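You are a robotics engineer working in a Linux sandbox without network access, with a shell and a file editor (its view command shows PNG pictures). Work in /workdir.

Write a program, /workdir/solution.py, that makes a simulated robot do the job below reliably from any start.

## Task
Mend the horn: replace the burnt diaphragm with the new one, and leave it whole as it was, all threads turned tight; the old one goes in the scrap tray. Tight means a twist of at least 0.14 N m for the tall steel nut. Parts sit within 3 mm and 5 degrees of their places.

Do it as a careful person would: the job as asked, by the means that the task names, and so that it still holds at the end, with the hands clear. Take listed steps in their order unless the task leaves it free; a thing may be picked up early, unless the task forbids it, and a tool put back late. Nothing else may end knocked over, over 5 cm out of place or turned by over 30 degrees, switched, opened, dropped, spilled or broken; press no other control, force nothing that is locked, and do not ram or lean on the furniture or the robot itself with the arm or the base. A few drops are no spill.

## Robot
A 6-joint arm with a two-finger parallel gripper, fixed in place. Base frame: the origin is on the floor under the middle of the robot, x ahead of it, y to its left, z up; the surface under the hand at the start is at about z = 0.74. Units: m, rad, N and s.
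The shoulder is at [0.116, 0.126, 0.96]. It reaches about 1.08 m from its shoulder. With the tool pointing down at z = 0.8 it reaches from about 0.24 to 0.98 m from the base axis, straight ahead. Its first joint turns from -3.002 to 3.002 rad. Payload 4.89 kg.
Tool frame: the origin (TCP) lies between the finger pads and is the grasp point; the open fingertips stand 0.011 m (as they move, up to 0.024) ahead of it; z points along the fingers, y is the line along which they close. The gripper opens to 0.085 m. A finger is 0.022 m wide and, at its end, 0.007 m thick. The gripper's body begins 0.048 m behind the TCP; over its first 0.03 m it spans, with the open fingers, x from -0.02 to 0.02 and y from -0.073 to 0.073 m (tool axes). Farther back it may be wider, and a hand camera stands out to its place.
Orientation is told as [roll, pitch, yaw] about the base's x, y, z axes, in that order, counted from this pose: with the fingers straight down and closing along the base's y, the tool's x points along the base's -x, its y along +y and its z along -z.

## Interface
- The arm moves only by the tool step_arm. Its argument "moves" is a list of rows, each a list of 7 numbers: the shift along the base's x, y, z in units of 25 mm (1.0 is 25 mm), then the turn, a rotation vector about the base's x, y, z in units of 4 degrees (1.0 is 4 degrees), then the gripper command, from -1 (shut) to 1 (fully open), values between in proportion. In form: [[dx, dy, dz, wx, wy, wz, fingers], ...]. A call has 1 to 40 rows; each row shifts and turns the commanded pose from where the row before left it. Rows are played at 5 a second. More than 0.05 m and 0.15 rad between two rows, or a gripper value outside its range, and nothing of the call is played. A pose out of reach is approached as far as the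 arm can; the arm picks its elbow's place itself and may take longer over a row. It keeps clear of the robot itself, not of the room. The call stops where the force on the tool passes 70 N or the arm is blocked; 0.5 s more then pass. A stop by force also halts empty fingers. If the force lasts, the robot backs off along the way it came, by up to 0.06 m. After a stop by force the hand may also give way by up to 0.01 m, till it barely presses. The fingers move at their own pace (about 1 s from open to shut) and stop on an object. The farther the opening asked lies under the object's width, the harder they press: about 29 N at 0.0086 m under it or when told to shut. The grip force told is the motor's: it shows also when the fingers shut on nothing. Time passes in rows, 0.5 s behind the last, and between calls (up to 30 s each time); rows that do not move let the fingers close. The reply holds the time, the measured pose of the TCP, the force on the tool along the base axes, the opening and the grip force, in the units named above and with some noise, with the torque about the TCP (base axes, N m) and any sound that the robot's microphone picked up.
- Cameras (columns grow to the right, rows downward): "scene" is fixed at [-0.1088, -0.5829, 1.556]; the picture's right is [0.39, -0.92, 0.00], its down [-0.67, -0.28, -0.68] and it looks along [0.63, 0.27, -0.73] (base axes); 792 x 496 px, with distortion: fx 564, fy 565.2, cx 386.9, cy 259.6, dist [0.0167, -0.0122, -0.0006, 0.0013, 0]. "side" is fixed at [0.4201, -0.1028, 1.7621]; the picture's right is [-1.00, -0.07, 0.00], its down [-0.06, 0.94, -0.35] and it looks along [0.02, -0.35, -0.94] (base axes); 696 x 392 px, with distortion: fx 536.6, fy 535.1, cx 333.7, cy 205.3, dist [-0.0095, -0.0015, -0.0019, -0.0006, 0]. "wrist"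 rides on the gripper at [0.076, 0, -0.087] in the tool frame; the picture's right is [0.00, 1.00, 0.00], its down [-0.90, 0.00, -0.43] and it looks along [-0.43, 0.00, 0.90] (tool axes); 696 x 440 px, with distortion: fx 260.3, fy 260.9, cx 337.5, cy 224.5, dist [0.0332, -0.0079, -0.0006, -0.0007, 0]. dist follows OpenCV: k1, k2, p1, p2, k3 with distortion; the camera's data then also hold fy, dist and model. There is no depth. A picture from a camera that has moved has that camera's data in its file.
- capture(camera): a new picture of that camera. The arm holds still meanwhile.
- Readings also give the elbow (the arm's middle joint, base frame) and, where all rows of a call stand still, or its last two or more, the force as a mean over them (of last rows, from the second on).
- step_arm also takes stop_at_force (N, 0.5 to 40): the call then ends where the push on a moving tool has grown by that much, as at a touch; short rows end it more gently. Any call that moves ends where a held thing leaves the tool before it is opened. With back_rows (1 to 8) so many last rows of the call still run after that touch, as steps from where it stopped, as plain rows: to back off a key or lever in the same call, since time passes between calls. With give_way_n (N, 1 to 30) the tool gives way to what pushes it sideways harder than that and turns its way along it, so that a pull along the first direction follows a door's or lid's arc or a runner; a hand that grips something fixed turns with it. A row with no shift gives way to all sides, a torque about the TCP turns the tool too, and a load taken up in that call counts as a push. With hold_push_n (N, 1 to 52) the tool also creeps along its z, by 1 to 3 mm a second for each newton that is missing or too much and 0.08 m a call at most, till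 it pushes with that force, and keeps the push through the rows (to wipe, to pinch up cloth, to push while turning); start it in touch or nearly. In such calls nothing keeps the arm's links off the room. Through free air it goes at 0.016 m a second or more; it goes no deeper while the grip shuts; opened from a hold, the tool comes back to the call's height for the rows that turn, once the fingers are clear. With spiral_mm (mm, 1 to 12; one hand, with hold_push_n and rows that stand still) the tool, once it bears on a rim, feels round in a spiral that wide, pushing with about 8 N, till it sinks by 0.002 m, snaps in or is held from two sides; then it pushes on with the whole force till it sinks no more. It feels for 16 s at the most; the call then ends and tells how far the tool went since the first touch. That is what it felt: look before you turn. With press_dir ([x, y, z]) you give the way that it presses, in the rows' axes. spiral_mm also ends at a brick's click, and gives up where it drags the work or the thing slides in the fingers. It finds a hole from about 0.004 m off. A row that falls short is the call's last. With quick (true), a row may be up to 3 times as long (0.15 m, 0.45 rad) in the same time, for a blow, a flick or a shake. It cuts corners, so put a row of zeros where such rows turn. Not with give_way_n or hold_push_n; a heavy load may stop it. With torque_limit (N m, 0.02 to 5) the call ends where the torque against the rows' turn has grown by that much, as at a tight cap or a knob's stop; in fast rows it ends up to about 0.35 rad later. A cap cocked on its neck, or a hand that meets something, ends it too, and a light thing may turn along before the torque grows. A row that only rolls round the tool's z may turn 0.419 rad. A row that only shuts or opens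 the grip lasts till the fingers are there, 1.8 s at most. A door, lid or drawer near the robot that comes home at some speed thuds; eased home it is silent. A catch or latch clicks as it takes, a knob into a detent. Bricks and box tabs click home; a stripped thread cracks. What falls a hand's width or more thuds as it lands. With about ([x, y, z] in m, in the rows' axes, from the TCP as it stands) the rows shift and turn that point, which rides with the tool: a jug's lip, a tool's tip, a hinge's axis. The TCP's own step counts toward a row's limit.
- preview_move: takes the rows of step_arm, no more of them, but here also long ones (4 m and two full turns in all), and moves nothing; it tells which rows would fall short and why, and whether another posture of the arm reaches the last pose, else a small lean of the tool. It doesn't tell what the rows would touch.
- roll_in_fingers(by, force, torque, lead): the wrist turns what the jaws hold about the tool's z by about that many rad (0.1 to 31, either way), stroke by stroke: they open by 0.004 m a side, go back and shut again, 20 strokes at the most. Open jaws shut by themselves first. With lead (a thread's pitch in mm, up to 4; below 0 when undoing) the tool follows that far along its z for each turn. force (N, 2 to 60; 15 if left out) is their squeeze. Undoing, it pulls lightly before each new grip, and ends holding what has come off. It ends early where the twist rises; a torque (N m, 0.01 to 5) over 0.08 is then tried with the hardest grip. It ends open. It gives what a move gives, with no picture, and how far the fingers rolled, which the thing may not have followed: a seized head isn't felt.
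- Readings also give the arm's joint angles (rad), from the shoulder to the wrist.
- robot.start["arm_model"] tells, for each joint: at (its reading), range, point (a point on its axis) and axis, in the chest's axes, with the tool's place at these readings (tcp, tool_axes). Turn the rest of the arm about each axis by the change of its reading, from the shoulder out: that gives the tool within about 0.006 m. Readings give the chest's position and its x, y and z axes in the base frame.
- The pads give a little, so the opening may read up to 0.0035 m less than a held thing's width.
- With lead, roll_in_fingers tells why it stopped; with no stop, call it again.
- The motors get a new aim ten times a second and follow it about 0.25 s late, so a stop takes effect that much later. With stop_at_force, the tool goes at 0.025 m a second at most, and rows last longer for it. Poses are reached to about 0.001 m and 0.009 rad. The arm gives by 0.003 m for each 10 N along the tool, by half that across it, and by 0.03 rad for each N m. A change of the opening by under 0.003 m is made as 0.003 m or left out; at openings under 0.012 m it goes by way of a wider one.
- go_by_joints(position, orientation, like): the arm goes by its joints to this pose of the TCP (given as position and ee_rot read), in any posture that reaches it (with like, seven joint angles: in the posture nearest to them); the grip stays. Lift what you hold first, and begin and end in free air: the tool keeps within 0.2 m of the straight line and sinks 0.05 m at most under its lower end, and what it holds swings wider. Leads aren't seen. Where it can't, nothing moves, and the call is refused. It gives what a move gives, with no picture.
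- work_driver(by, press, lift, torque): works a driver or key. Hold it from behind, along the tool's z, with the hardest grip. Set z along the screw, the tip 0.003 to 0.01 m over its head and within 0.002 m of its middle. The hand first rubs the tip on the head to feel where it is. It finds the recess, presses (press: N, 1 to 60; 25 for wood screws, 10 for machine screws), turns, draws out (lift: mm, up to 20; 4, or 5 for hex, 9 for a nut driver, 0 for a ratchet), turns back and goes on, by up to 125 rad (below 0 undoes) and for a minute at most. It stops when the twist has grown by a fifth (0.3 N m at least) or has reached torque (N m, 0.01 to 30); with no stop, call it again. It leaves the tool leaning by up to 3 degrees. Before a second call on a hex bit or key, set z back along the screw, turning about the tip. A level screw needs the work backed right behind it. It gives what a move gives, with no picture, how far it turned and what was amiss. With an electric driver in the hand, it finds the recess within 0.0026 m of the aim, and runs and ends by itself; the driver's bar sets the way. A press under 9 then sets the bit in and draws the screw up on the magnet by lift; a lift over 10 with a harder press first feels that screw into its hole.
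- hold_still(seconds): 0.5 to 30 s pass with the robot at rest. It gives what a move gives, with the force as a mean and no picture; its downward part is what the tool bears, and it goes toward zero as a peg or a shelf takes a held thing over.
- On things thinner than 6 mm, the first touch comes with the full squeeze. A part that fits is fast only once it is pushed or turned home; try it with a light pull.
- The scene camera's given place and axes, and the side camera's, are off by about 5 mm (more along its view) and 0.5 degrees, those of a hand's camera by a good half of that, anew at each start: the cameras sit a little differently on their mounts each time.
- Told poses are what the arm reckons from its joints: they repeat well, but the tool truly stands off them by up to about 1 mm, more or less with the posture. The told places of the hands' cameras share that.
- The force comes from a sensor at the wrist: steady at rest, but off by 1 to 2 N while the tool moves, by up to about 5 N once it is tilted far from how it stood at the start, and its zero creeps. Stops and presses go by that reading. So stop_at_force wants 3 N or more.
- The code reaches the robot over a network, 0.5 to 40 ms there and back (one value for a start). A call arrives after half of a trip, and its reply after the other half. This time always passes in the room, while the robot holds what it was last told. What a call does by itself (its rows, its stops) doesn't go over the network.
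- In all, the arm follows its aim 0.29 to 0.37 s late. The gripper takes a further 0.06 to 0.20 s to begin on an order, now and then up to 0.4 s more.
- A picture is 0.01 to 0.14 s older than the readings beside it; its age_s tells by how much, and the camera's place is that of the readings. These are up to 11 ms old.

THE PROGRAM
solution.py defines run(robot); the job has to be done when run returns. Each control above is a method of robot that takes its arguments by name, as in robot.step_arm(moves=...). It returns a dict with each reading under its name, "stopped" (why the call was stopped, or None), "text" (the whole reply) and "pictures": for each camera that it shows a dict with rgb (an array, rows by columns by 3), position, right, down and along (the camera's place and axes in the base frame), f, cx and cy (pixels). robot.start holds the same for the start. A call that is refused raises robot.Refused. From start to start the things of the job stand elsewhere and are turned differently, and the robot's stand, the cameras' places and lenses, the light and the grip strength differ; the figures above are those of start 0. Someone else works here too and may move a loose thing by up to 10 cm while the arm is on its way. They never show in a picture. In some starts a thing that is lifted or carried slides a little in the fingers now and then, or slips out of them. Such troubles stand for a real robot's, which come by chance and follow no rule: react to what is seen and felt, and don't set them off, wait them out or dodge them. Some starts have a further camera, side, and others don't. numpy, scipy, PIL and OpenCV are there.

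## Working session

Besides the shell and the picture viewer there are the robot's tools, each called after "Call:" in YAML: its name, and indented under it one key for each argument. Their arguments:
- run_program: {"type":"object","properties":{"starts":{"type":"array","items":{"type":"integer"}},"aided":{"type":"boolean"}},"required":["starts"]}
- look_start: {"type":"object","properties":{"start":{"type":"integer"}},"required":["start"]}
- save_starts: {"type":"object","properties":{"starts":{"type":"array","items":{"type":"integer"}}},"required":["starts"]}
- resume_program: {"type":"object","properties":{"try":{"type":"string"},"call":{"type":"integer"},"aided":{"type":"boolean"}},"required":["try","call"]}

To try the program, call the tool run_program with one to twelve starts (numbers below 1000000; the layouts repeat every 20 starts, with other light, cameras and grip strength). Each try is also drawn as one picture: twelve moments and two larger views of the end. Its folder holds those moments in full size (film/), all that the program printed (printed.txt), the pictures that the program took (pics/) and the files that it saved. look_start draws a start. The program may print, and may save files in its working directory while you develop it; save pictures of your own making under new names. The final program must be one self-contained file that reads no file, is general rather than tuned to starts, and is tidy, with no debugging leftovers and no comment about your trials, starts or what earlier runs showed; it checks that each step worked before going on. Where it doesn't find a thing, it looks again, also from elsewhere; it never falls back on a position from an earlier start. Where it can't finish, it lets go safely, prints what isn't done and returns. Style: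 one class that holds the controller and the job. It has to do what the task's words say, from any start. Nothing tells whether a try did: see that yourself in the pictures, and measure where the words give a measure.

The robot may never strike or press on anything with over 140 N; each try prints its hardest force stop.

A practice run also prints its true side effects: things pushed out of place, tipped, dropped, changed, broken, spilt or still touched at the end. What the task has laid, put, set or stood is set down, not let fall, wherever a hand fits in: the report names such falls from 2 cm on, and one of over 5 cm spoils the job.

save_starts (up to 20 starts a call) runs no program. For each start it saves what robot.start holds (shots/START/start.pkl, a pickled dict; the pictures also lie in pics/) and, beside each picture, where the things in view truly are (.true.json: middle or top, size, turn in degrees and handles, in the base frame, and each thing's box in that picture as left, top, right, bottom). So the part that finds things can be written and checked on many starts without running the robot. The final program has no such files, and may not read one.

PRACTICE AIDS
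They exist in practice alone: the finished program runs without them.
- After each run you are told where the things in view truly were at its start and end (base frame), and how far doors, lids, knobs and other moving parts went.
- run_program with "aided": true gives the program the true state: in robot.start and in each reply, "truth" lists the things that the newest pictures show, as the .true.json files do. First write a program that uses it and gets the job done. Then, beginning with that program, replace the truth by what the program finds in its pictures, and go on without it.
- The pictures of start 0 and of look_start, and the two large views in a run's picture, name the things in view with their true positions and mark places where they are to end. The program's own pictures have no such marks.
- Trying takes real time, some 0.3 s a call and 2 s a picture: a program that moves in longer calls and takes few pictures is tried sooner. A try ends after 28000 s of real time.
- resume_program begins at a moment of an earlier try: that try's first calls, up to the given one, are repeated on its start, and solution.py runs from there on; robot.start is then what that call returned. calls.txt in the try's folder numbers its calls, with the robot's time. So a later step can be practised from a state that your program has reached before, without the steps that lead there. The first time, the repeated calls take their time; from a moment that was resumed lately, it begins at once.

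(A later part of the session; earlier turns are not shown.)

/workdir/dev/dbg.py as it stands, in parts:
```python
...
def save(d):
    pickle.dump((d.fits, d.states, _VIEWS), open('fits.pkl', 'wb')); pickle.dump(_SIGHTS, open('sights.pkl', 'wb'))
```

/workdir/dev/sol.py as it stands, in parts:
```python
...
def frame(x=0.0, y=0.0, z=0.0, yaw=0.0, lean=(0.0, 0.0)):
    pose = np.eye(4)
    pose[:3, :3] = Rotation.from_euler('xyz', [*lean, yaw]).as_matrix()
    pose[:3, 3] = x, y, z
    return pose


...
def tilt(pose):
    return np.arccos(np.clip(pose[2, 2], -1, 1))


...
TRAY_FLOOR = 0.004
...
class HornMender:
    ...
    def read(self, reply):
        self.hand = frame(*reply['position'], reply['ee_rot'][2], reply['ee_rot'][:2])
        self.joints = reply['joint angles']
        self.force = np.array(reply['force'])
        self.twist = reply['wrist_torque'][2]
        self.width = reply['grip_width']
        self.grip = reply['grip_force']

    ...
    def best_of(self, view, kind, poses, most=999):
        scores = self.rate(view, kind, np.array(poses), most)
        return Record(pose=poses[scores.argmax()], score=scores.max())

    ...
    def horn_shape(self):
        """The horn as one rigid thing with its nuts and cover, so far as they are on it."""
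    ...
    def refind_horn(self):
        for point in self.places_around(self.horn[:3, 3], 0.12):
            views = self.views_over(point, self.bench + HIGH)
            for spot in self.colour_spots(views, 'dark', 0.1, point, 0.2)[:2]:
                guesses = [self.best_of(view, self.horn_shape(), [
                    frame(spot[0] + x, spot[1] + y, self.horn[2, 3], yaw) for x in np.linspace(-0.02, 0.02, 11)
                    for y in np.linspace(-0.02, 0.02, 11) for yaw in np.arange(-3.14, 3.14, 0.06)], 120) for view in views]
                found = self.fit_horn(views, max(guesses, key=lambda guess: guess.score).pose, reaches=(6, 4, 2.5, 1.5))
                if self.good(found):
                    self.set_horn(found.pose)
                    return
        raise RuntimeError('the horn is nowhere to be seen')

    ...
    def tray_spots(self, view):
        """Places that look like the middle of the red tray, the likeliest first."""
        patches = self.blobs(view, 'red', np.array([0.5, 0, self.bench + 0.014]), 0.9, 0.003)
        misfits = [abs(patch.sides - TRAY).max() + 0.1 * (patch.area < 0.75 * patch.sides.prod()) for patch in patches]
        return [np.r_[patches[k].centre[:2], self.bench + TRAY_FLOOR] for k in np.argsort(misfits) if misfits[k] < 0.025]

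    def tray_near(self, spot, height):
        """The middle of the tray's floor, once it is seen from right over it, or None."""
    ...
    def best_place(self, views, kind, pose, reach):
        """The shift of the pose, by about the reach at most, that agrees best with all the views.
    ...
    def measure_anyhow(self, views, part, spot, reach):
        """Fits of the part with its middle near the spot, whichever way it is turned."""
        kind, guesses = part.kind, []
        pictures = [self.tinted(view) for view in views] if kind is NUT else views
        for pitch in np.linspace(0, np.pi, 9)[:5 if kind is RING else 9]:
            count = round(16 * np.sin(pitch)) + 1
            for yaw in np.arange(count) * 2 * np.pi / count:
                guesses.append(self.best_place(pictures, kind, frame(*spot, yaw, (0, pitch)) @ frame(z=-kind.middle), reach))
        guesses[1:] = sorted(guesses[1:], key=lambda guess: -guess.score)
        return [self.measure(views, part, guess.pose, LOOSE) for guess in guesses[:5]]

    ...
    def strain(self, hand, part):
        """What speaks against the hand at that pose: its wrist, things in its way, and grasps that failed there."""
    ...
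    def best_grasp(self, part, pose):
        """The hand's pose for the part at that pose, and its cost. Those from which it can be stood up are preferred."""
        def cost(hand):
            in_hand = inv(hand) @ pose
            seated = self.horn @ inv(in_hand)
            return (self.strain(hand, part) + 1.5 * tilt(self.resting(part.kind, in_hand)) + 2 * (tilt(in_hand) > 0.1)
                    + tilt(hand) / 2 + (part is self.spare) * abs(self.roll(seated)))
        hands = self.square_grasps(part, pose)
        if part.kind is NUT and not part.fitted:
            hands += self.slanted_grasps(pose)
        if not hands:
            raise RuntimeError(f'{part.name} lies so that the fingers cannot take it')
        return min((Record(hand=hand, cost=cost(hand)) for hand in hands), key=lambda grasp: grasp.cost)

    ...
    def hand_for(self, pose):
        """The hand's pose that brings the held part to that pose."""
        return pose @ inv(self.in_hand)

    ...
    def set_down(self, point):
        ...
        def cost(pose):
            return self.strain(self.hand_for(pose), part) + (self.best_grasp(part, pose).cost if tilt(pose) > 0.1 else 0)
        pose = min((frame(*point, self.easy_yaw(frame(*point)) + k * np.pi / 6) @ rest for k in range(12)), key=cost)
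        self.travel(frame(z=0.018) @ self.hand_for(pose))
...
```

```bash
cd /workdir; cat dev/mk.sh; wc -l dev/dbg.py; cat dev/dbg.py; cat dev/ev.sh; ls runs | tail -8; df -h /workdir | tail -1
```

```text
#!/bin/sh
cd /workdir; cat dev/sol.py dev/dbg.py > solution.py; [ -n "$1" ] && echo "$1" >> solution.py; python -c "import ast;ast.parse(open('solution.py').read())"
98 dev/dbg.py


# ------------------------------------------------------------------ DEV ONLY
import pickle, inspect as _insp, traceback
np.set_printoptions(linewidth=200, suppress=True, precision=2)
_LOG = open('log.txt', 'w')
def log(*a): print(*a, file=_LOG); _LOG.flush()
def _stack(n=2, m=7): return '<'.join(f.function for f in _insp.stack()[n:m] if f.function not in ('attempt', 'run', '<module>', 'wrapper'))
_NAMES = {id(NUT): 'steel nut', id(COVER): 'cover', id(RING): 'damping', id(DIAPHRAGM): 'diaphragm'}
_VIEWS = {}; _SIGHTS = []
class Proxy:
    def __init__(s, r): s.r = r; s.start = r.start; s.Refused = r.Refused; s.n = 0; s.t = 0; s.truth = r.start.get('truth', [])
    def step_arm(s, **k):
        o = s.r.step_arm(**k); s.n += 1; s.t = o['time_s']
        extra = [l for l in o['text'].split('\n') if l.split(':')[0] not in ('time_s','position','ee_rot','force','wrist_torque','grip_width','grip_force','elbow','chest position','chest axes','joint angles','mean force','hardest press of base, trunk or arm so far','stops so far',"joints allow a turn about the tool's z of")]
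        log(s.n, s.t, _stack(3, 7), len(k['moves']), 'p', o['position'], 'r', o['ee_rot'], 'q', o['joint angles'][-1], 'F', o['force'], 'Tz', o['wrist_torque'][2], 'w', o['grip_width'], o['grip_force'], *(['!!', extra] if extra else []))
        return o
    def capture(s, camera):
        o = s.r.capture(camera=camera); s.n += 1; s.truth = o.get('truth', [])
        log(s.n, s.t, 'CAPTURE', _stack(3, 7), '; '.join('%s %s y%s t%s' % (t['name'].split()[0] + t['name'].split()[-1][:3], t['centre'], t.get('yaw'), t.get('tilt')) for t in s.truth if 'centre' in t and 'leaflet' not in t['name'])[:600])
        return o
INJECT = {}; SALT = 0
class Dev(HornMender):
    drops = 0
    def play(s, poses, **o):
        st = _stack(2, 9)
        if not hasattr(s, 'rng'): s.rng = np.random.default_rng([SALT, int(s.robot.start['pictures']['wrist']['rgb'].sum()) if 'wrist' in s.robot.start.get('pictures', {}) else 0])
        name = s.held and _NAMES[id(s.held.kind)]
        if name and st.startswith('move') and not any(k in st for k in ('feel_in', 'on_thread', 'move<start_thread', 'views_over')) and s.drops < INJECT.get('most', 0) and s.rng.random() < INJECT.get(name, 0):
            s.drops += 1; super().play(poses[:s.rng.integers(1, len(poses))]); part, s.held = s.held, None; opening = s.opening
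            log('DROP', part.name, st, 'from', (inv(s.horn) @ part.pose)[:3, 3] * 1000); s.opening = s.width + 0.008; super().play([s.aim]); s.opening = opening; super().play([s.aim]); s.held = part
            if not s.gripping(part): s.lose()
            return s.play(poses[-1:] * 0 + s.path(poses[-1], 0.02), **o)
        return super().play(poses, **o)
    def view(s, picture, camera):
        v = super().view(picture, camera); v.n = s.robot.n; v.truth = s.robot.truth
        if camera == 'wrist': _VIEWS[v.n] = dict(picture={k: x for k, x in picture.items() if k != 'rgb'}, png=cv2.imencode('.png', picture['rgb'])[1], hand=v.hand, width=v.width, truth=v.truth)
        return v
    def fit(s, views, kind, guess, spread, others=(), **k):
        m0 = s.mount
        f = super().fit(views, kind, guess, spread, others, **k)
        name = _NAMES.get(id(kind)) or ('damping' if len(kind.edges) == len(RING.edges) else 'horn body')
        up = {'steel nut': .0165, 'cover': .019, 'damping': .005, 'diaphragm': .006, 'horn body': -.046}[name]
        c = apply(f.pose, np.array([0, 0, up])); T = [t for t in views[-1].truth if name in t['name'] and 'centre' in t]
        err = ''
        if T:
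            t = min(T, key=lambda t: norm(c - t['centre'])); err = 'ERR %s yaw %.1f tilt %s' % ((c - t['centre']) * 1000, np.degrees(wrap(heading(f.pose) - np.radians(t['yaw'] + 90))), t['tilt'])
        d = inv(guess) @ f.pose
        if 'measure_anyhow' not in _stack(2, 7) and 'sighting' not in _stack(2, 7): log('   FIT', name, _stack(2, 5), 'GOOD' if s.good(f) else 'BAD', 'shape %.2f col %.2f seen %.2f' % (f.shape, f.colour, f.seen), 'd', d[:3, 3] * 1000, np.degrees(Rotation.from_matrix(d[:3, :3]).as_rotvec()), 'tilt %.1f' % np.degrees(tilt(f.pose)), err)
        if 'sighting' not in _stack(2, 8): s.fits.append(dict(n=[v.n for v in views], views=[(v.hand, v.width) for v in views], truth=views[-1].truth, name=name, kind=kind, guess=guess, spread=spread, others=list(others), k=k, mount=m0, mount1=s.mount, found=f, stack=_stack(2, 6)))
        return f
    def report(s, tag, part, views, pose):
        name = _NAMES[id(part.kind)]; c = s.middle(part.kind, pose)
        T = [t for v in views for t in v.truth if name in t['name'] and 'centre' in t]; t = min(T, key=lambda t: norm(c - t['centre'])) if T else None
        log('   ANY', tag, part.name, 'at', (c * 1000).round(), 'tilt %.0f' % np.degrees(tilt(pose)), 'true', t and (t['centre'], t['tilt']))
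    def note(s, part, views, point, reach):
        _SIGHTS.append(dict(n=[v.n for v in views], part=[p is part for p in s.parts].index(True), point=point, height=0, reach=reach, state=pickle.dumps((s.mount, s.bench, s.horn, [(p.pose, p.fitted, p.lost) for p in s.parts]))))
    def close_sighting(s, part, views, pose):
        s.note(part, views, s.middle(part.kind, pose), 0.012); f = super().close_sighting(part, views, pose)
        s.report('close merit %.2f' % s.merit(part, f), part, views, f.pose); return f
    dragged = 0
    def search(s, part):
        super().search(part)
        if tilt(part.pose) > 1 and s.dragged < INJECT.get('drag', 0): s.dragged += 1; s.drag_clear(part); super().search(part)
    def drag_clear(s, part):
        log('DROP (drag)', part.name); super().drag_clear(part)
    def best_grasp(s, part, pose):
        g = super().best_grasp(part, pose)
        if 'approach' in _stack(2, 3) and (tilt(pose) > 0.05 or g.cost > 2): log('   GRASP', part.name, 'at', (inv(s.horn) @ pose)[:3, 3] * 1000, 'tilt %.0f' % np.degrees(tilt(pose)), 'cost %.1f lean %.2f roll %.1f overlap %.4f' % (g.cost, tilt(g.hand), s.roll(g.hand), s.overlap(g.hand, part, part.kind.opening)))
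        return g
    def sightings(s, part, views, point):
        s.note(part, views, point, 0.3); r = super().sightings(part, views, point)
        log('   ANY high: %d' % len(r)); return r
    def inspect(s):
        before = s.in_hand.copy(); part = s.held
        try: super().inspect()
        finally:
            name = _NAMES[id(part.kind)]; up = {'steel nut': .0165, 'cover': .019, 'damping': .005, 'diaphragm': .006}[name]
            T = [t for t in s.robot.truth if name in t['name'] and 'centre' in t]
            if T:
                t = min(T, key=lambda t: norm(s.hand[:3, 3] - t['centre'])); c = apply(inv(s.hand), np.array(t['centre']))
                log('   INHAND', name, 'true', c * 1000, 'yaw %.0f tilt %s' % (np.degrees(wrap(np.radians(t['yaw'] + 90) - heading(s.hand))), t['tilt']), 'before', apply(before, np.array([0, 0, up])) * 1000, 'after', apply(s.in_hand, np.array([0, 0, up])) * 1000, 'yaw %.1f tilt %.1f' % (np.degrees(heading(s.in_hand)), np.degrees(tilt(s.in_hand))), 'ASKEW' if s.askew else '')
    def attempt(s, step):
        log('=====', getattr(step, 'func', step).__name__, [a.name for a in getattr(step, 'args', [])])
        def logged():
            try: step()
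            except Exception as e:
                log('TROUBLE', repr(e)); raise
        r = super().attempt(logged)
        s.states.append((s.robot.n, {k: v for k, v in pickle.loads(pickle.dumps({k: v for k, v in vars(s).items() if k not in ('robot', 'fits', 'states', 'rng')})).items()}))
        return r
def run(robot):
    d = Dev(Proxy(robot)); d.fits = []; d.states = []
    try: d.run()
    except Exception: traceback.print_exc(); log(traceback.format_exc())
    save(d)
def save(d):
    pickle.dump((d.fits, d.states, _VIEWS), open('fits.pkl', 'wb')); pickle.dump(_SIGHTS, open('sights.pkl', 'wb'))
#!/bin/sh
# ev.sh RUN : the notable events of a run
python - "$@" <<'PY' | head -${N:-60}
import sys,re
for run in sys.argv[1:]:
    print('#####',run); n=0
    for l in open(f'/workdir/runs/{run}/log.txt'):
        l=re.sub(r"'hardest press[^']*',? ?|'stops so far[^']*',? ?",'',l.rstrip()).replace(' !! []',''); m=re.match(r'(\d+) ',l)
        if m: n=int(m[1])
        if l.startswith('====='): step=l[6:]; shown=False; continue
        bad=l.startswith(('TROUBLE','DROP','   GRASP')) or 'ASKEW' in l or ('ANY' in l and 'search' not in step) or (' BAD ' in l and 'FIT' in l and 'inspect' not in l and 'survey' not in l) or 'Traceback' in l or ('!!' in l and not re.search('changed by as much|torque grew|first touch',l))
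        if bad:
            if not shown: print('==',step); shown=True
            l=re.sub(r' p \[.*!!',' !!',l); l=re.sub(r' d \[.*\] tilt',' tilt',l) if 'FIT' in l else l
            print(n,re.sub(' +',' ',l)[:170])
PY
024_start3
024_start6
025_start10
025_start12
025_start14
025_start16
025_start2
025_start6
/dev/vda        252G  8.4G   73G  11% /
```

```bash
cd /workdir; python - <<'E'
s=open('dev/sol.py').read()
def rep(a,b):
    global s
    assert s.count(a)==1,a
    s=s.replace(a,b)
rep("""                guesses = [self.best_of(view, self.horn_shape(), [
                    frame(spot[0] + x, spot[1] + y, self.horn[2, 3], yaw) for x in np.linspace(-0.02, 0.02, 11)
                    for y in np.linspace(-0.02, 0.02, 11) for yaw in np.arange(-3.14, 3.14, 0.06)], 120) for view in views]
""","""                poses = [frame(spot[0] + x, spot[1] + y, self.horn[2, 3], yaw) for x in np.linspace(-0.02, 0.02, 11)
                         for y in np.linspace(-0.02, 0.02, 11) for yaw in np.arange(-np.pi, np.pi, 0.06)]
                guesses = [self.best_of(view, self.horn_shape(), poses, 120) for view in views]
""")
rep("""        return [np.r_[patches[k].centre[:2], self.bench + TRAY_FLOOR] for k in np.argsort(misfits) if misfits[k] < 0.025]
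""","""        return [np.r_[patches[k].centre[:2], self.bench + TRAY_FLOOR]
                for k in np.argsort(misfits) if misfits[k] < 0.025]
""")
rep("""                guesses.append(self.best_place(pictures, kind, frame(*spot, yaw, (0, pitch)) @ frame(z=-kind.middle), reach))
""","""                pose = frame(*spot, yaw, (0, pitch)) @ frame(z=-kind.middle)
                guesses.append(self.best_place(pictures, kind, pose, reach))
""")
rep("""        \"\"\"The hand's pose for the part at that pose, and its cost. Those from which it can be stood up are preferred.\"\"\"
""","""        \"\"\"The hand's pose for the part at that pose, and its cost. One from which it can be stood up is preferred.\"\"\"
""")
rep("""            return self.strain(self.hand_for(pose), part) + (self.best_grasp(part, pose).cost if tilt(pose) > 0.1 else 0)
""","""            next_grasp = self.best_grasp(part, pose).cost if tilt(pose) > 0.1 else 0
            return self.strain(self.hand_for(pose), part) + next_grasp
""")
open('dev/sol.py','w').write(s)
E
awk 'length>120{print FILENAME":"FNR": "length}' dev/sol.py; cp dev/sol.py dev/sol_v6.py; cp dev/sol.py solution.py; python -c "import ast;ast.parse(open('solution.py').read())"
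```

```text
(no output)
```

Call:
run_program:
  starts: [20,21,22,23,24,25,26,27,28,29]

```text
start 20: the program ran to its end; ended at 1144 s after 637 calls; force stops 0; side effects: none; picture: runs/026_start20/film.png
truly, at the start (base frame, m): new diaphragm middle [0.412, -0.386, 0.773], turned -135.0 degrees; blue rear cover middle [0.597, -0.3, 0.864], turned -135.0 degrees; tall steel nut middle [0.626, -0.33, 0.866], turned -135.0 degrees; tall steel nut middle [0.608, -0.259, 0.866], turned -135.0 degrees; tall steel nut middle [0.556, -0.311, 0.866], turned -135.0 degrees; scrap tray top [0.273, -0.462, 0.744], turned -116.0 degrees; horn body middle [0.597, -0.3, 0.799], turned -135.0 degrees; green spares carton middle [0.412, -0.386, 0.752], turned -160.0 degrees; scrap tray middle [0.273, -0.462, 0.751], turned -116.0 degrees; horn tweeter leaflet middle [0.765, -0.567, 0.873], turned -138.0 degrees
truly, at the end (base frame, m): new diaphragm middle [0.595, -0.3, 0.851], turned -135.0 degrees; blue rear cover middle [0.595, -0.3, 0.864], turned -135.0 degrees; tall steel nut middle [0.625, -0.33, 0.866], turned -54.0 degrees; tall steel nut middle [0.607, -0.26, 0.866], turned -92.0 degrees; tall steel nut middle [0.555, -0.311, 0.866], turned -81.0 degrees; burnt diaphragm middle [0.273, -0.463, 0.753], turned -171.0 degrees; scrap tray top [0.273, -0.462, 0.744], turned -116.0 degrees; horn body middle [0.596, -0.3, 0.799], turned -135.0 degrees; green spares carton middle [0.412, -0.386, 0.752], turned -160.0 degrees; horn tweeter leaflet middle [0.765, -0.567, 0.873], turned -138.0 degrees; scrap tray middle [0.273, -0.462, 0.751], turned -116.0 degrees
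The horn is mended.

start 21: the program ran to its end; ended at 1259 s after 692 calls; force stops 0; side effects: none; picture: runs/026_start21/film.png
truly, at the start (base frame, m): new diaphragm middle [0.5, 0.159, 0.773], turned -89.0 degrees; blue rear cover middle [0.584, 0.31, 0.864], turned -90.0 degrees; tall steel nut middle [0.626, 0.31, 0.866], turned -90.0 degrees; tall steel nut middle [0.563, 0.346, 0.866], turned -90.0 degrees; tall steel nut middle [0.563, 0.274, 0.866], turned -90.0 degrees; scrap tray top [0.562, -0.011, 0.744], turned -81.0 degrees
truly, at the end (base frame, m): new diaphragm middle [0.584, 0.311, 0.851], turned -90.0 degrees; blue rear cover middle [0.584, 0.311, 0.864], turned -89.0 degrees; tall steel nut middle [0.626, 0.311, 0.866], turned 5.0 degrees; tall steel nut middle [0.563, 0.347, 0.866], turned 5.0 degrees; tall steel nut middle [0.563, 0.274, 0.866], turned 14.0 degrees; burnt diaphragm middle [0.563, -0.011, 0.753], turned -107.0 degrees; scrap tray top [0.562, -0.011, 0.744], turned -81.0 degrees; horn body middle [0.584, 0.311, 0.799], turned -90.0 degrees; green spares carton middle [0.5, 0.159, 0.752], turned -114.0 degrees; scrap tray middle [0.562, -0.011, 0.751], turned -81.0 degrees
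The horn is mended.

start 22: the program ran to its end; ended at 1289 s after 706 calls; force stops 0; side effects: none; picture: runs/026_start22/film.png
truly, at the start (base frame, m): new diaphragm middle [0.604, -0.392, 0.773], turned -86.0 degrees; blue rear cover middle [0.738, -0.229, 0.864], turned -135.0 degrees; tall steel nut middle [0.768, -0.259, 0.866], turned -135.0 degrees; tall steel nut middle [0.749, -0.189, 0.866], turned -135.0 degrees; tall steel nut middle [0.698, -0.24, 0.866], turned -135.0 degrees; scrap tray top [0.411, -0.389, 0.744], turned -141.0 degrees; scrap tray middle [0.411, -0.389, 0.751], turned -141.0 degrees; black thumb nut middle [0.361, -0.514, 0.75], turned -135.0 degrees; black thumb nut middle [0.395, -0.547, 0.75], turned -135.0 degrees; rubber pad middle [0.322, -0.577, 0.762], turned -135.0 degrees; blue relay middle [0.434, -0.578, 0.753], turned -143.0 degrees; green spares carton middle [0.604, -0.392, 0.752], turned -111.0 degrees; disc rest middle [0.353, -0.607, 0.75], turned -135.0 degrees; clamp disc middle [0.383, -0.638, 0.762], turned -135.0 degrees; ring transformer middle [0.257, -0.646, 0.755], turned -135.0 degrees
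truly, at the end (base frame, m): new diaphragm middle [0.738, -0.228, 0.851], turned -135.0 degrees; blue rear cover middle [0.737, -0.229, 0.864], turned -135.0 degrees; tall steel nut middle [0.768, -0.259, 0.866], turned -49.0 degrees; tall steel nut middle [0.749, -0.188, 0.866], turned -38.0 degrees; tall steel nut middle [0.697, -0.24, 0.866], turned -47.0 degrees; burnt diaphragm middle [0.412, -0.39, 0.753], turned -153.0 degrees; scrap tray top [0.411, -0.389, 0.744], turned -141.0 degrees; horn body middle [0.738, -0.229, 0.799], turned -135.0 degrees; green spares carton middle [0.604, -0.392, 0.752], turned -111.0 degrees; horn tweeter leaflet middle [0.884, -0.494, 0.873], turned -137.0 degrees; scrap tray middle [0.411, -0.389, 0.751], turned -141.0 degrees
Trying again: the damping ring has left the fingers
Trying again: nut 3 has left the fingers
The horn is mended.

start 23: the program ran to its end; ended at 1331 s after 741 calls; force stops 0; side effects: none; picture: runs/026_start23/film.png
truly, at the start (base frame, m): new diaphragm middle [0.516, 0.072, 0.773], turned -67.0 degrees; blue rear cover middle [0.584, 0.26, 0.864], turned -90.0 degrees; tall steel nut middle [0.626, 0.26, 0.866], turned -90.0 degrees; tall steel nut middle [0.563, 0.296, 0.866], turned -90.0 degrees; tall steel nut middle [0.563, 0.224, 0.866], turned -90.0 degrees; scrap tray top [0.53, -0.06, 0.744], turned -70.0 degrees; scrap tray middle [0.53, -0.06, 0.751], turned -70.0 degrees; green spares carton middle [0.516, 0.072, 0.752], turned -92.0 degrees; horn tweeter leaflet middle [0.834, -0.021, 0.873], turned -81.0 degrees; black thumb nut middle [0.566, -0.208, 0.75], turned -90.0 degrees; blue relay middle [0.616, -0.202, 0.753], turned -98.0 degrees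; black thumb nut middle [0.519, -0.208, 0.75], turned -90.0 degrees; horn body middle [0.584, 0.26, 0.799], turned -90.0 degrees; rubber pad middle [0.536, -0.28, 0.762], turned -90.0 degrees; clamp disc middle [0.622, -0.28, 0.762], turned -90.0 degrees; disc rest middle [0.579, -0.28, 0.75], turned -90.0 degrees
truly, at the end (base frame, m): new diaphragm middle [0.583, 0.261, 0.851], turned -90.0 degrees; blue rear cover middle [0.583, 0.26, 0.864], turned -90.0 degrees; tall steel nut middle [0.626, 0.261, 0.866], turned -1.0 degrees; tall steel nut middle [0.563, 0.297, 0.866], turned 5.0 degrees; tall steel nut middle [0.563, 0.224, 0.866], turned -49.0 degrees; burnt diaphragm middle [0.531, -0.059, 0.753], turned -114.0 degrees; scrap tray top [0.53, -0.06, 0.744], turned -70.0 degrees; horn body middle [0.584, 0.26, 0.799], turned -90.0 degrees; green spares carton middle [0.516, 0.072, 0.752], turned -92.0 degrees; scrap tray middle [0.53, -0.06, 0.751], turned -70.0 degrees; horn tweeter leaflet middle [0.834, -0.021, 0.873], turned -81.0 degrees
Trying again: the damping ring has left the fingers
Trying again: the fingers did not close on the damping ring
Trying again: the cover has left the fingers
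The horn is mended.

start 24: the program ran to its end; ended at 1219 s after 679 calls; force stops 0; side effects: none; picture: runs/026_start24/film.png
truly, at the start (base frame, m): new diaphragm middle [0.599, 0.154, 0.773], turned -44.0 degrees; blue rear cover middle [0.584, 0.31, 0.864], turned -90.0 degrees; tall steel nut middle [0.626, 0.31, 0.866], turned -90.0 degrees; tall steel nut middle [0.563, 0.346, 0.866], turned -90.0 degrees; tall steel nut middle [0.563, 0.274, 0.866], turned -90.0 degrees; scrap tray top [0.533, -0.005, 0.744], turned -79.0 degrees; horn body middle [0.584, 0.31, 0.799], turned -90.0 degrees; green spares carton middle [0.599, 0.154, 0.752], turned -69.0 degrees; scrap tray middle [0.533, -0.005, 0.751], turned -79.0 degrees
truly, at the end (base frame, m): new diaphragm middle [0.584, 0.311, 0.851], turned -90.0 degrees; blue rear cover middle [0.584, 0.311, 0.864], turned -90.0 degrees; tall steel nut middle [0.626, 0.31, 0.866], turned -38.0 degrees; tall steel nut middle [0.563, 0.347, 0.866], turned -76.0 degrees; tall steel nut middle [0.563, 0.274, 0.866], turned -40.0 degrees; burnt diaphragm middle [0.535, -0.006, 0.753], turned -107.0 degrees; scrap tray top [0.533, -0.005, 0.744], turned -79.0 degrees; horn body middle [0.584, 0.31, 0.799], turned -90.0 degrees; green spares carton middle [0.599, 0.154, 0.752], turned -69.0 degrees; scrap tray middle [0.533, -0.005, 0.751], turned -79.0 degrees; horn tweeter leaflet middle [0.884, 0.061, 0.873], turned -83.0 degrees
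The horn is mended.

start 25: the program ran to its end; ended at 1387 s after 740 calls; force stops 0; side effects: none; picture: runs/026_start25/film.png
truly, at the start (base frame, m): new diaphragm middle [0.571, -0.327, 0.773], turned -88.0 degrees; blue rear cover middle [0.703, -0.194, 0.864], turned -135.0 degrees; tall steel nut middle [0.733, -0.224, 0.866], turned -135.0 degrees; tall steel nut middle [0.714, -0.153, 0.866], turned -135.0 degrees; tall steel nut middle [0.662, -0.205, 0.866], turned -135.0 degrees; scrap tray top [0.424, -0.364, 0.744], turned -135.0 degrees; green spares carton middle [0.571, -0.327, 0.752], turned -113.0 degrees; horn body middle [0.703, -0.194, 0.799], turned -135.0 degrees; scrap tray middle [0.424, -0.364, 0.751], turned -135.0 degrees
truly, at the end (base frame, m): new diaphragm middle [0.702, -0.195, 0.851], turned -135.0 degrees; blue rear cover middle [0.701, -0.195, 0.864], turned -135.0 degrees; tall steel nut middle [0.732, -0.225, 0.866], turned -42.0 degrees; tall steel nut middle [0.713, -0.154, 0.866], turned -160.0 degrees; tall steel nut middle [0.662, -0.206, 0.866], turned -46.0 degrees; burnt diaphragm middle [0.426, -0.365, 0.753], turned -150.0 degrees; scrap tray top [0.424, -0.364, 0.744], turned -135.0 degrees; horn body middle [0.702, -0.195, 0.799], turned -135.0 degrees; green spares carton middle [0.571, -0.327, 0.752], turned -113.0 degrees; horn tweeter leaflet middle [0.85, -0.47, 0.873], turned -146.0 degrees; scrap tray middle [0.424, -0.364, 0.751], turned -135.0 degrees
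Trying again: nut 2 has left the fingers
The horn is mended.

start 26: the program ran to its end; ended at 1290 s after 713 calls; force stops 0; side effects: none; picture: runs/026_start26/film.png
truly, at the start (base frame, m): new diaphragm middle [0.552, 0.053, 0.773], turned -41.0 degrees; blue rear cover middle [0.584, 0.21, 0.864], turned -90.0 degrees; tall steel nut middle [0.626, 0.21, 0.866], turned -90.0 degrees; tall steel nut middle [0.563, 0.246, 0.866], turned -90.0 degrees; tall steel nut middle [0.563, 0.174, 0.866], turned -90.0 degrees; scrap tray top [0.529, -0.112, 0.744], turned -74.0 degrees; rubber pad middle [0.536, -0.33, 0.762], turned -90.0 degrees; black thumb nut middle [0.519, -0.258, 0.75], turned -90.0 degrees; black thumb nut middle [0.566, -0.258, 0.75], turned -90.0 degrees; clamp disc middle [0.622, -0.33, 0.762], turned -90.0 degrees; disc rest middle [0.579, -0.33, 0.75], turned -90.0 degrees; blue relay middle [0.616, -0.252, 0.753], turned -98.0 degrees; ring transformer middle [0.539, -0.425, 0.755], turned -90.0 degrees; wing nut middle [0.619, -0.425, 0.748], turned -60.0 degrees; scrap tray middle [0.529, -0.112, 0.751], turned -74.0 degrees
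truly, at the end (base frame, m): new diaphragm middle [0.586, 0.21, 0.851], turned -90.0 degrees; blue rear cover middle [0.586, 0.21, 0.864], turned -90.0 degrees; tall steel nut middle [0.627, 0.21, 0.866], turned -156.0 degrees; tall steel nut middle [0.564, 0.247, 0.866], turned 1.0 degrees; tall steel nut middle [0.564, 0.174, 0.866], turned 18.0 degrees; burnt diaphragm middle [0.531, -0.111, 0.753], turned -119.0 degrees; scrap tray top [0.529, -0.112, 0.744], turned -74.0 degrees; horn body middle [0.585, 0.21, 0.799], turned -90.0 degrees; green spares carton middle [0.552, 0.053, 0.752], turned -66.0 degrees; horn tweeter leaflet middle [0.827, 0.061, 0.873], turned -86.0 degrees; scrap tray middle [0.529, -0.112, 0.751], turned -74.0 degrees
The horn is mended.

start 27: the program ran to its end; ended at 1139 s after 626 calls; force stops 0; side effects: none; picture: runs/026_start27/film.png
truly, at the start (base frame, m): new diaphragm middle [0.58, -0.002, 0.773], turned -64.0 degrees; blue rear cover middle [0.584, 0.21, 0.864], turned -90.0 degrees; tall steel nut middle [0.626, 0.21, 0.866], turned -90.0 degrees; tall steel nut middle [0.563, 0.246, 0.866], turned -90.0 degrees; tall steel nut middle [0.563, 0.174, 0.866], turned -90.0 degrees; scrap tray top [0.444, -0.126, 0.744], turned -78.0 degrees; horn body middle [0.584, 0.21, 0.799], turned -90.0 degrees; green spares carton middle [0.58, -0.002, 0.752], turned -89.0 degrees
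truly, at the end (base frame, m): new diaphragm middle [0.583, 0.21, 0.851], turned -89.0 degrees; blue rear cover middle [0.583, 0.211, 0.864], turned -90.0 degrees; tall steel nut middle [0.625, 0.21, 0.866], turned -11.0 degrees; tall steel nut middle [0.562, 0.247, 0.866], turned -4.0 degrees; tall steel nut middle [0.562, 0.174, 0.866], turned 13.0 degrees; burnt diaphragm middle [0.444, -0.126, 0.753], turned -129.0 degrees; scrap tray top [0.444, -0.126, 0.744], turned -78.0 degrees; horn body middle [0.583, 0.21, 0.799], turned -90.0 degrees; green spares carton middle [0.58, -0.002, 0.752], turned -89.0 degrees; horn tweeter leaflet middle [0.879, 0.058, 0.873], turned -79.0 degrees; scrap tray middle [0.444, -0.126, 0.751], turned -78.0 degrees
The horn is mended.

start 28: the program ran to its end; ended at 1185 s after 668 calls; force stops 0; side effects: none; picture: runs/026_start28/film.png
truly, at the start (base frame, m): new diaphragm middle [0.561, 0.001, 0.773], turned -50.0 degrees; blue rear cover middle [0.584, 0.21, 0.864], turned -90.0 degrees; tall steel nut middle [0.626, 0.21, 0.866], turned -90.0 degrees; tall steel nut middle [0.563, 0.247, 0.866], turned -90.0 degrees; tall steel nut middle [0.563, 0.174, 0.866], turned -90.0 degrees; scrap tray top [0.68, -0.074, 0.744], turned -91.0 degrees; horn body middle [0.584, 0.21, 0.799], turned -90.0 degrees; green spares carton middle [0.561, 0.001, 0.752], turned -75.0 degrees; scrap tray middle [0.68, -0.074, 0.751], turned -91.0 degrees; horn tweeter leaflet middle [0.88, -0.087, 0.873], turned -90.0 degrees
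truly, at the end (base frame, m): new diaphragm middle [0.583, 0.211, 0.851], turned -90.0 degrees; blue rear cover middle [0.583, 0.21, 0.864], turned -90.0 degrees; tall steel nut middle [0.625, 0.21, 0.866], turned 14.0 degrees; tall steel nut middle [0.562, 0.247, 0.866], turned 11.0 degrees; tall steel nut middle [0.562, 0.174, 0.866], turned 12.0 degrees; burnt diaphragm middle [0.681, -0.074, 0.753], turned -108.0 degrees; scrap tray top [0.68, -0.074, 0.744], turned -91.0 degrees; horn body middle [0.583, 0.21, 0.799], turned -90.0 degrees; green spares carton middle [0.561, 0.001, 0.752], turned -75.0 degrees; scrap tray middle [0.68, -0.074, 0.751], turned -91.0 degrees
The horn is mended.

start 29: the program ran to its end; ended at 2605 s after 1392 calls; force stops 0; side effects: none; picture: runs/026_start29/film.png
truly, at the start (base frame, m): new diaphragm middle [0.589, 0.083, 0.773], turned -49.0 degrees; blue rear cover middle [0.584, 0.26, 0.864], turned -90.0 degrees; tall steel nut middle [0.626, 0.26, 0.866], turned -90.0 degrees; tall steel nut middle [0.563, 0.296, 0.866], turned -90.0 degrees; tall steel nut middle [0.563, 0.224, 0.866], turned -90.0 degrees; scrap tray top [0.469, -0.066, 0.744], turned -107.0 degrees; horn body middle [0.584, 0.26, 0.799], turned -90.0 degrees
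truly, at the end (base frame, m): new diaphragm middle [0.584, 0.26, 0.851], turned -90.0 degrees; blue rear cover middle [0.584, 0.26, 0.864], turned -89.0 degrees; tall steel nut middle [0.423, 0.211, 0.749], turned -78.0 degrees; tall steel nut middle [0.411, 0.282, 0.756], turned -176.0 degrees; tall steel nut middle [0.429, 0.155, 0.756], turned -143.0 degrees; burnt diaphragm middle [0.47, -0.067, 0.753], turned -118.0 degrees; scrap tray top [0.469, -0.066, 0.744], turned -107.0 degrees; horn body middle [0.584, 0.26, 0.799], turned -90.0 degrees; green spares carton middle [0.589, 0.083, 0.752], turned -74.0 degrees
Trying again: the fingers did not close on nut 1
Trying again: the fingers did not close on nut 1
Trying again: the fingers did not close on nut 1
Trying again: nut 1 has left the fingers
Trying again: the fingers did not close on nut 1
Trying again: the fingers did not close on nut 1
Trying again: the fingers did not close on nut 1
Trying again: the fingers did not close on nut 1
Trying again: nut 1 has left the fingers
Trying again: the fingers did not close on nut 1
Trying again: the fingers did not close on nut 1
Trying again: the fingers did not close on nut 1
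Trying again: the fingers did not close on nut 1
Trying again: the fingers did not close on nut 1
Trying again: the fingers did not close on nut 1
Stopped: the fingers did not close on nut 1. Not done: screwing on nut 1, screwing on nut 2, screwing on nut 3, checking nut 1, checking nut 2, checking nut 3
```

View /workdir/runs/026_start29/film.png

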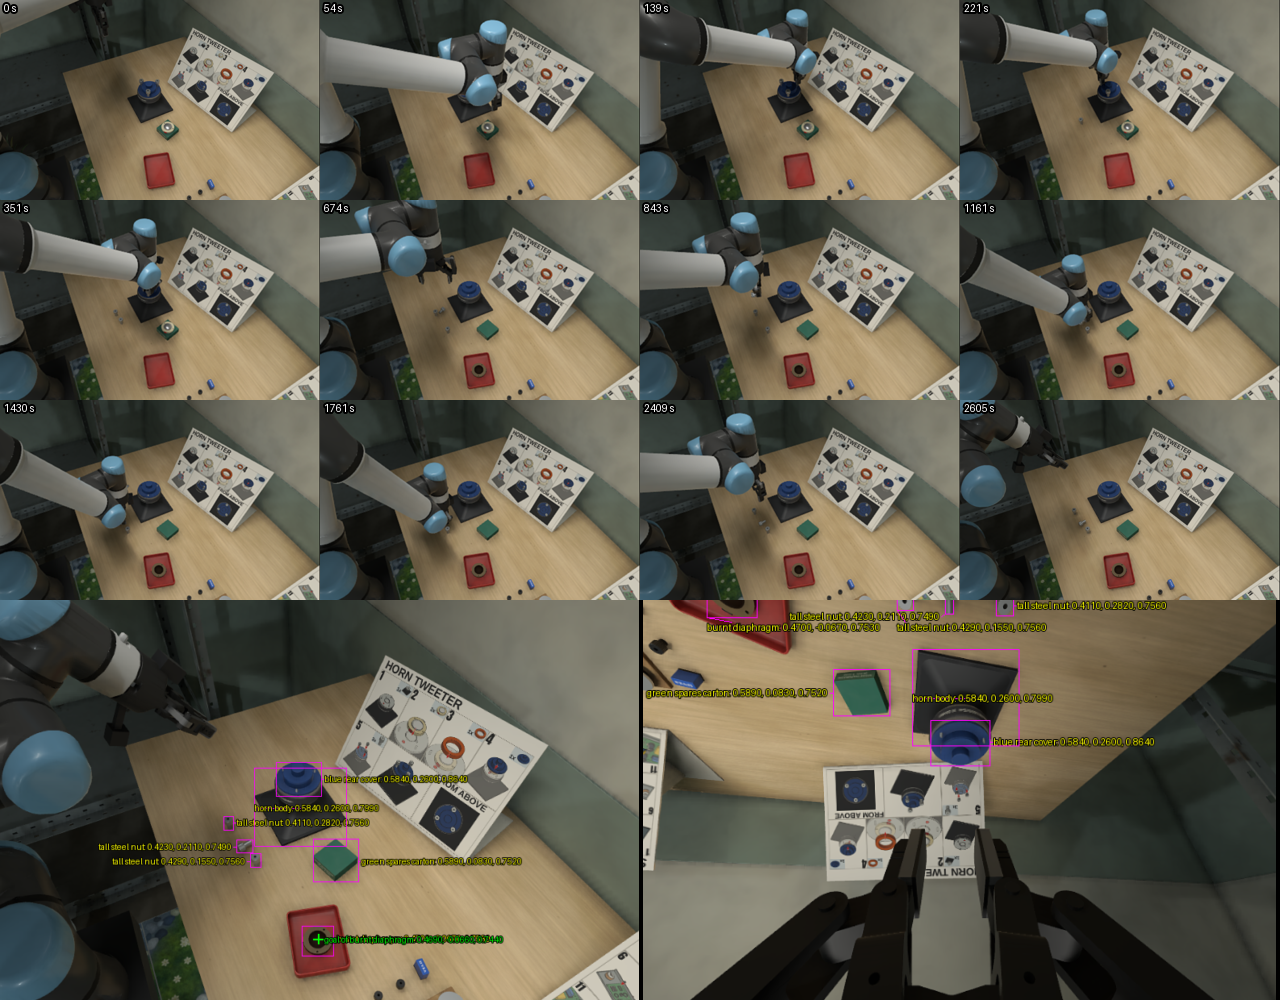

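```bash
cd /workdir; ls runs/026_start29 | head; ls runs/026_start29/pics | wc -l; sed -n '395,400p' runs/026_start29/calls.txt | cut -c1-300; cat dev/lg.sh
```

```text
calls.txt
film
film.png
pics
printed.txt
solution.py
556
395 695.6 s step_arm
396 696.4 s step_arm
397 697.4 s step_arm
398 697.5 s capture
399 699.3 s step_arm
400 700.3 s step_arm
#!/bin/sh
# lg.sh run from to [keep]: compact log between two call numbers
python - "$@" <<'PY' | head -${N:-60}
import sys,re
run,a,b=sys.argv[1],int(sys.argv[2]),int(sys.argv[3]); keep=sys.argv[4].split(',') if len(sys.argv)>4 else []
n=0
for l in open(f'/workdir/runs/{run}/log.txt'):
    l=re.sub(r"'hardest press[^']*',? ?|'stops so far[^']*',? ?",'',l.rstrip()).replace(' !! []',''); m=re.match(r'(\d+) ',l)
    if m: n=int(m[1])
    if not a<=n<=b: continue
    if 'CAPTURE' in l:
        head=l.split(' ')[:4]; ts=l.split(' ',4)[4].split('; ') if len(l.split(' '))>4 else []
        l=' '.join(head)+' '+'; '.join(t for t in ts if any(k in t for k in keep))
    l=re.sub(r'<(logged|take_off|<genexpr>)','',l); l=re.sub(r"; the commanded pose[^'\"]*(row's line[^\"]*)?",'',l); l=l.replace('the force on the tool changed by as much as was asked','touch').replace(', ',' ')
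    print(l[:240])
PY
```

```bash
cd /workdir; sh dev/mk.sh
```

```text
(no output)
```

Call:
run_program:
  starts: [29]
  aided: true

```text
start 29: the program ran to its end; ended at 1177 s after 649 calls; force stops 0; side effects: none; picture: runs/027_start29/film.png
truly, at the start (base frame, m): new diaphragm middle [0.589, 0.083, 0.773], turned -49.0 degrees; blue rear cover middle [0.584, 0.26, 0.864], turned -90.0 degrees; tall steel nut middle [0.626, 0.26, 0.866], turned -90.0 degrees; tall steel nut middle [0.563, 0.296, 0.866], turned -90.0 degrees; tall steel nut middle [0.563, 0.224, 0.866], turned -90.0 degrees; scrap tray top [0.469, -0.066, 0.744], turned -107.0 degrees; horn body middle [0.584, 0.26, 0.799], turned -90.0 degrees
truly, at the end (base frame, m): new diaphragm middle [0.583, 0.259, 0.851], turned -90.0 degrees; blue rear cover middle [0.583, 0.259, 0.864], turned -90.0 degrees; tall steel nut middle [0.626, 0.259, 0.866], turned 7.0 degrees; tall steel nut middle [0.563, 0.296, 0.866], turned 12.0 degrees; tall steel nut middle [0.563, 0.223, 0.866], turned -3.0 degrees; burnt diaphragm middle [0.469, -0.065, 0.753], turned -118.0 degrees; scrap tray top [0.469, -0.066, 0.744], turned -107.0 degrees; horn body middle [0.584, 0.259, 0.799], turned -90.0 degrees; green spares carton middle [0.589, 0.083, 0.752], turned -74.0 degrees; horn tweeter leaflet middle [0.879, 0.176, 0.873], turned -76.0 degrees; scrap tray middle [0.469, -0.066, 0.751], turned -107.0 degrees
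The horn is mended.
```

```bash
cd /workdir; ls runs/026_start29/pics | grep png | awk -F_ '{printf "%s ", $1}' | cut -c1-1500; echo; awk '$1>=365 && $1<=470 {printf "%s:%s:%s ", $1,$2,substr($4,1,1)}' runs/026_start29/calls.txt; echo; f=$(ls runs/026_start29/pics/*.json | sed -n 60p); echo $f; cat $f | head -c 800
```

```text
000 000 000 003 008 011 015 025 028 032 039 042 046 053 056 060 064 069 1000 1005 1012 1015 1018 1024 1030 1042 1045 1048 1053 1056 1059 1065 1071 1075 1083 1086 1089 1094 1097 1100 1105 1109 1116 1119 1122 1127 1130 1133 1138 1144 1147 1150 1156 1162 1175 1178 1181 1186 1189 1192 1197 1203 1206 1209 1215 1221 1234 1237 123 1240 1246 1249 1252 1257 1263 1266 1269 1275 127 1281 1294 1297 1300 1305 1308 130 1311 1316 1322 1325 1328 1334 1340 1352 1355 1358 1364 1367 1370 1375 137 1381 1384 1387 1393 1399 1411 1414 1417 1422 1425 1428 1434 143 1440 1444 1447 1453 1459 192 195 199 205 210 258 261 264 271 276 283 286 289 295 301 307 310 314 320 325 331 335 338 344 350 356 359 362 368 374 380 383 386 396 401 407 410 413 423 428 434 438 441 446 449 452 458 464 467 470 477 482 488 491 494 500 503 506 511 517 521 524 530 536 549 552 555 560 563 566 572 578 581 584 590 596 609 612 615 620 623 626 632 638 641 644 650 656 669 672 675 680 683 686 692 698 701 704 710 715 721 724 728 734 739 745 752 755 758 764 767 770 775 781 784 787 793 799 805 808 811 816 819 822 828 834 837 840 846 852 864 867 870 876 879 882 887 893 896 899 905 911 924 927 930 935 938 941 946 952 955 958 965 971 983 986 989 994 997 

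365:638.5:s 366:640.3:s 367:640.3:c 368:641.7:s 369:642.9:s 370:644.1:s 371:645.3:s 372:648.5:s 373:649.7:s 374:651.5:s 375:653.0:s 376:653.0:c 377:654.6:s 378:656.6:s 379:662.8:s 380:663.6:s 381:663.6:c 382:665.1:s 383:668.1:s 384:669.5:s 385:670.3:s 386:671.3:s 387:671.3:c 388:673.1:s 389:674.1:s 390:674.2:c 391:677.1:s 392:678.1:s 393:678.1:c 394:689.3:s 395:695.6:s 396:696.4:s 397:697.4:s 398:697.5:c 399:699.3:s 400:700.3:s 401:700.3:c 402:703.1:s 403:704.1:s 404:704.1:c 405:708.9:s 406:712.7:s 407:719.5:s 408:720.3:s 409:720.4:c 410:721.6:s 411:723.8:s 412:725.0:s 413:727.2:s 414:728.8:s 415:728.8:c 416:731.3:s 417:732.9:s 418:732.9:c 419:738.9:s 420:746.2:s 421:746.2:c 422:747.9:s 423:750.4:s 424:751.6:s 425:753.4:s 426:754.9:s 427:754.9:c 428:757.4:s 429:763.6:s 430:770.7:s 431:771.5:s 432:771.5:c 433:772.8:s 434:776.0:s 435:778.6:s 436:779.4:s 437:780.4:s 438:780.4:c 439:782.3:s 440:783.3:s 441:783.3:c 442:786.1:s 443:787.1:s 444:787.1:c 445:799.4:s 446:805.7:s 447:806.5:s 448:807.5:s 449:807.5:c 450:809.4:s 451:810.4:s 452:810.4:c 453:813.2:s 454:814.2:s 455:814.2:c 456:819.1:s 457:823.9:s 458:830.8:s 459:831.6:s 460:831.6:c 461:832.8:s 462:835.0:s 463:836.5:s 464:838.6:s 465:840.3:s 466:840.3:c 467:842.7:s 468:844.5:s 469:844.5:c 470:847.0:s 
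runs/026_start29/pics/1192_wrist.json
{"position": [0.4699, 0.1528, 0.8959], "right": [-0.7457, -0.6662, -0.0013], "down": [-0.602, 0.673, 0.4297], "along": [-0.2855, 0.3212, -0.9029], "f": 260.3, "cx": 337.5, "cy": 224.5, "fy": 260.9, "dist": [0.0332, -0.0079, -0.0006, -0.0007, 0], "model": "radial", "age_s": 0.035}
```

```bash
cd /workdir; python - <<'E'
from PIL import Image, ImageDraw
ns=[401,407,410,413,423,428,434,438,441,446,449,452]
W,H=464,293
im=Image.new('RGB',(W*3,H*4))
for k,n in enumerate(ns):
    p=Image.open(f'runs/026_start29/pics/{n}_wrist.png').resize((W,H)); ImageDraw.Draw(p).text((4,4),str(n),fill='yellow'); im.paste(p,(k%3*W,k//3*H))
im.save('dev/a.png')
E
```

```text
(no output)
```

View /workdir/dev/a.png

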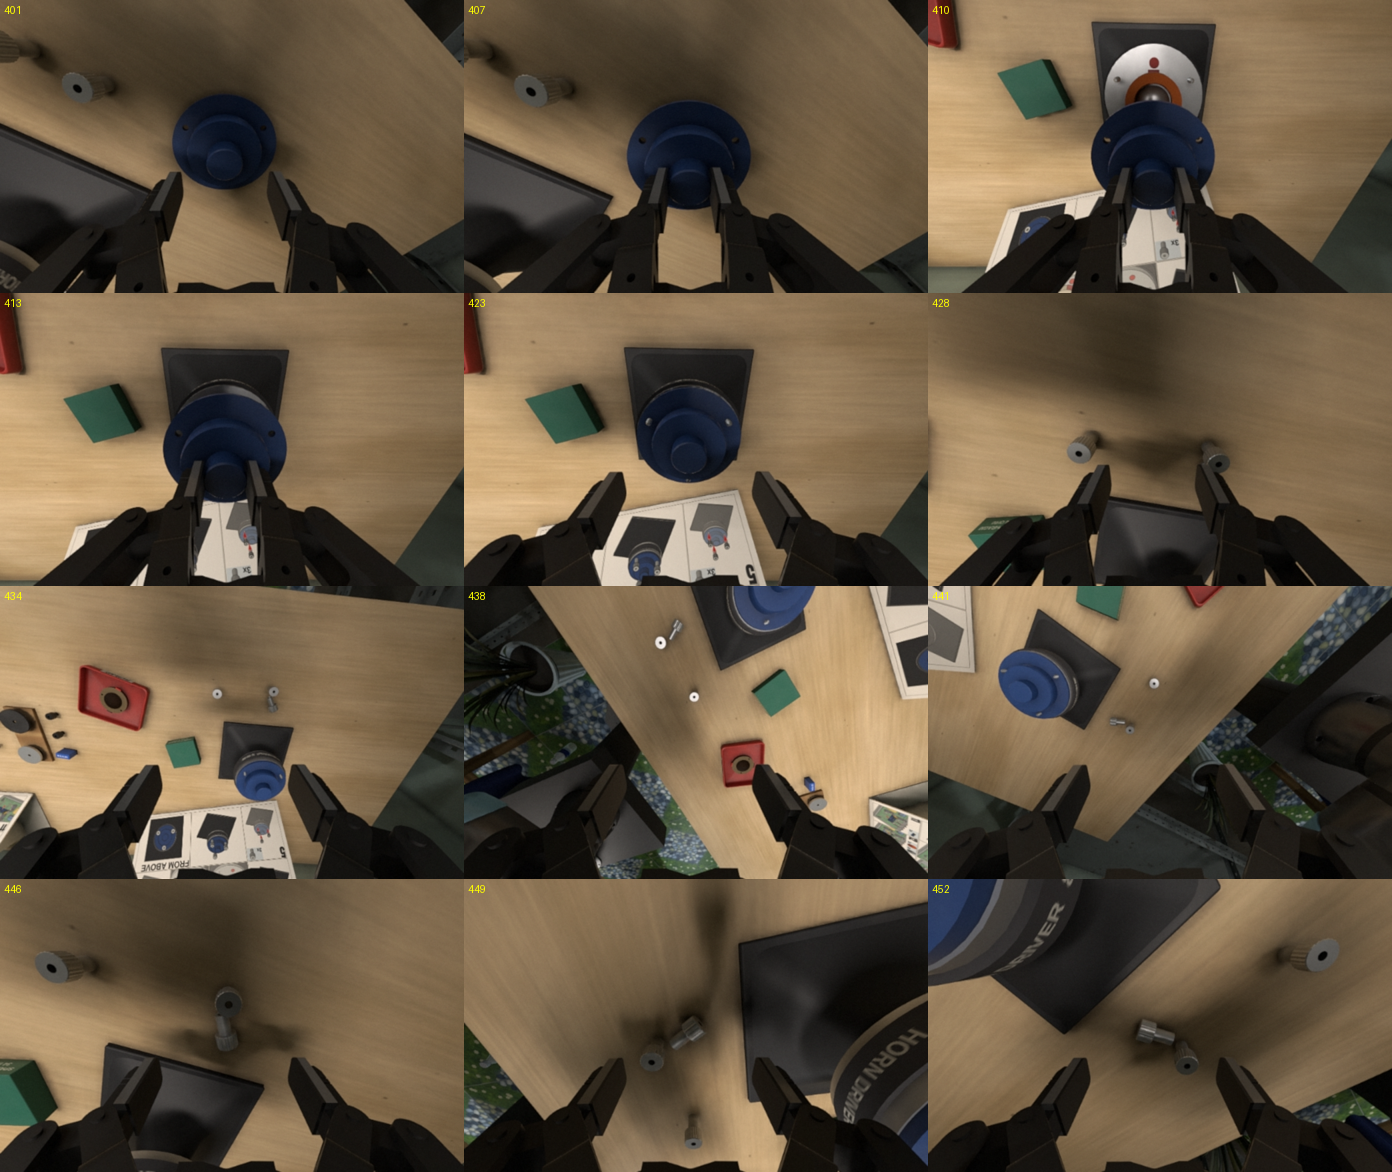

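```bash
cd /workdir; cat > dev/sheet.py <<'E'
import sys
from PIL import Image, ImageDraw
run=sys.argv[1]; ns=[int(a) for a in sys.argv[2:]]
W,H=348,260
im=Image.new('RGB',(W*4,H*((len(ns)+3)//4)))
for k,n in enumerate(ns):
    p=Image.open(f'runs/{run}/pics/{n:03d}_wrist.png').crop((164,110,164+W,110+H)); ImageDraw.Draw(p).text((4,4),str(n),fill='yellow'); im.paste(p,(k%4*W,k//4*H))
im.save('dev/a.png')
E
python dev/sheet.py 026_start29 458 464 477 482 488 500 511 517 521 524 530 536 560 572 590 596
```

```text
(no output)
```

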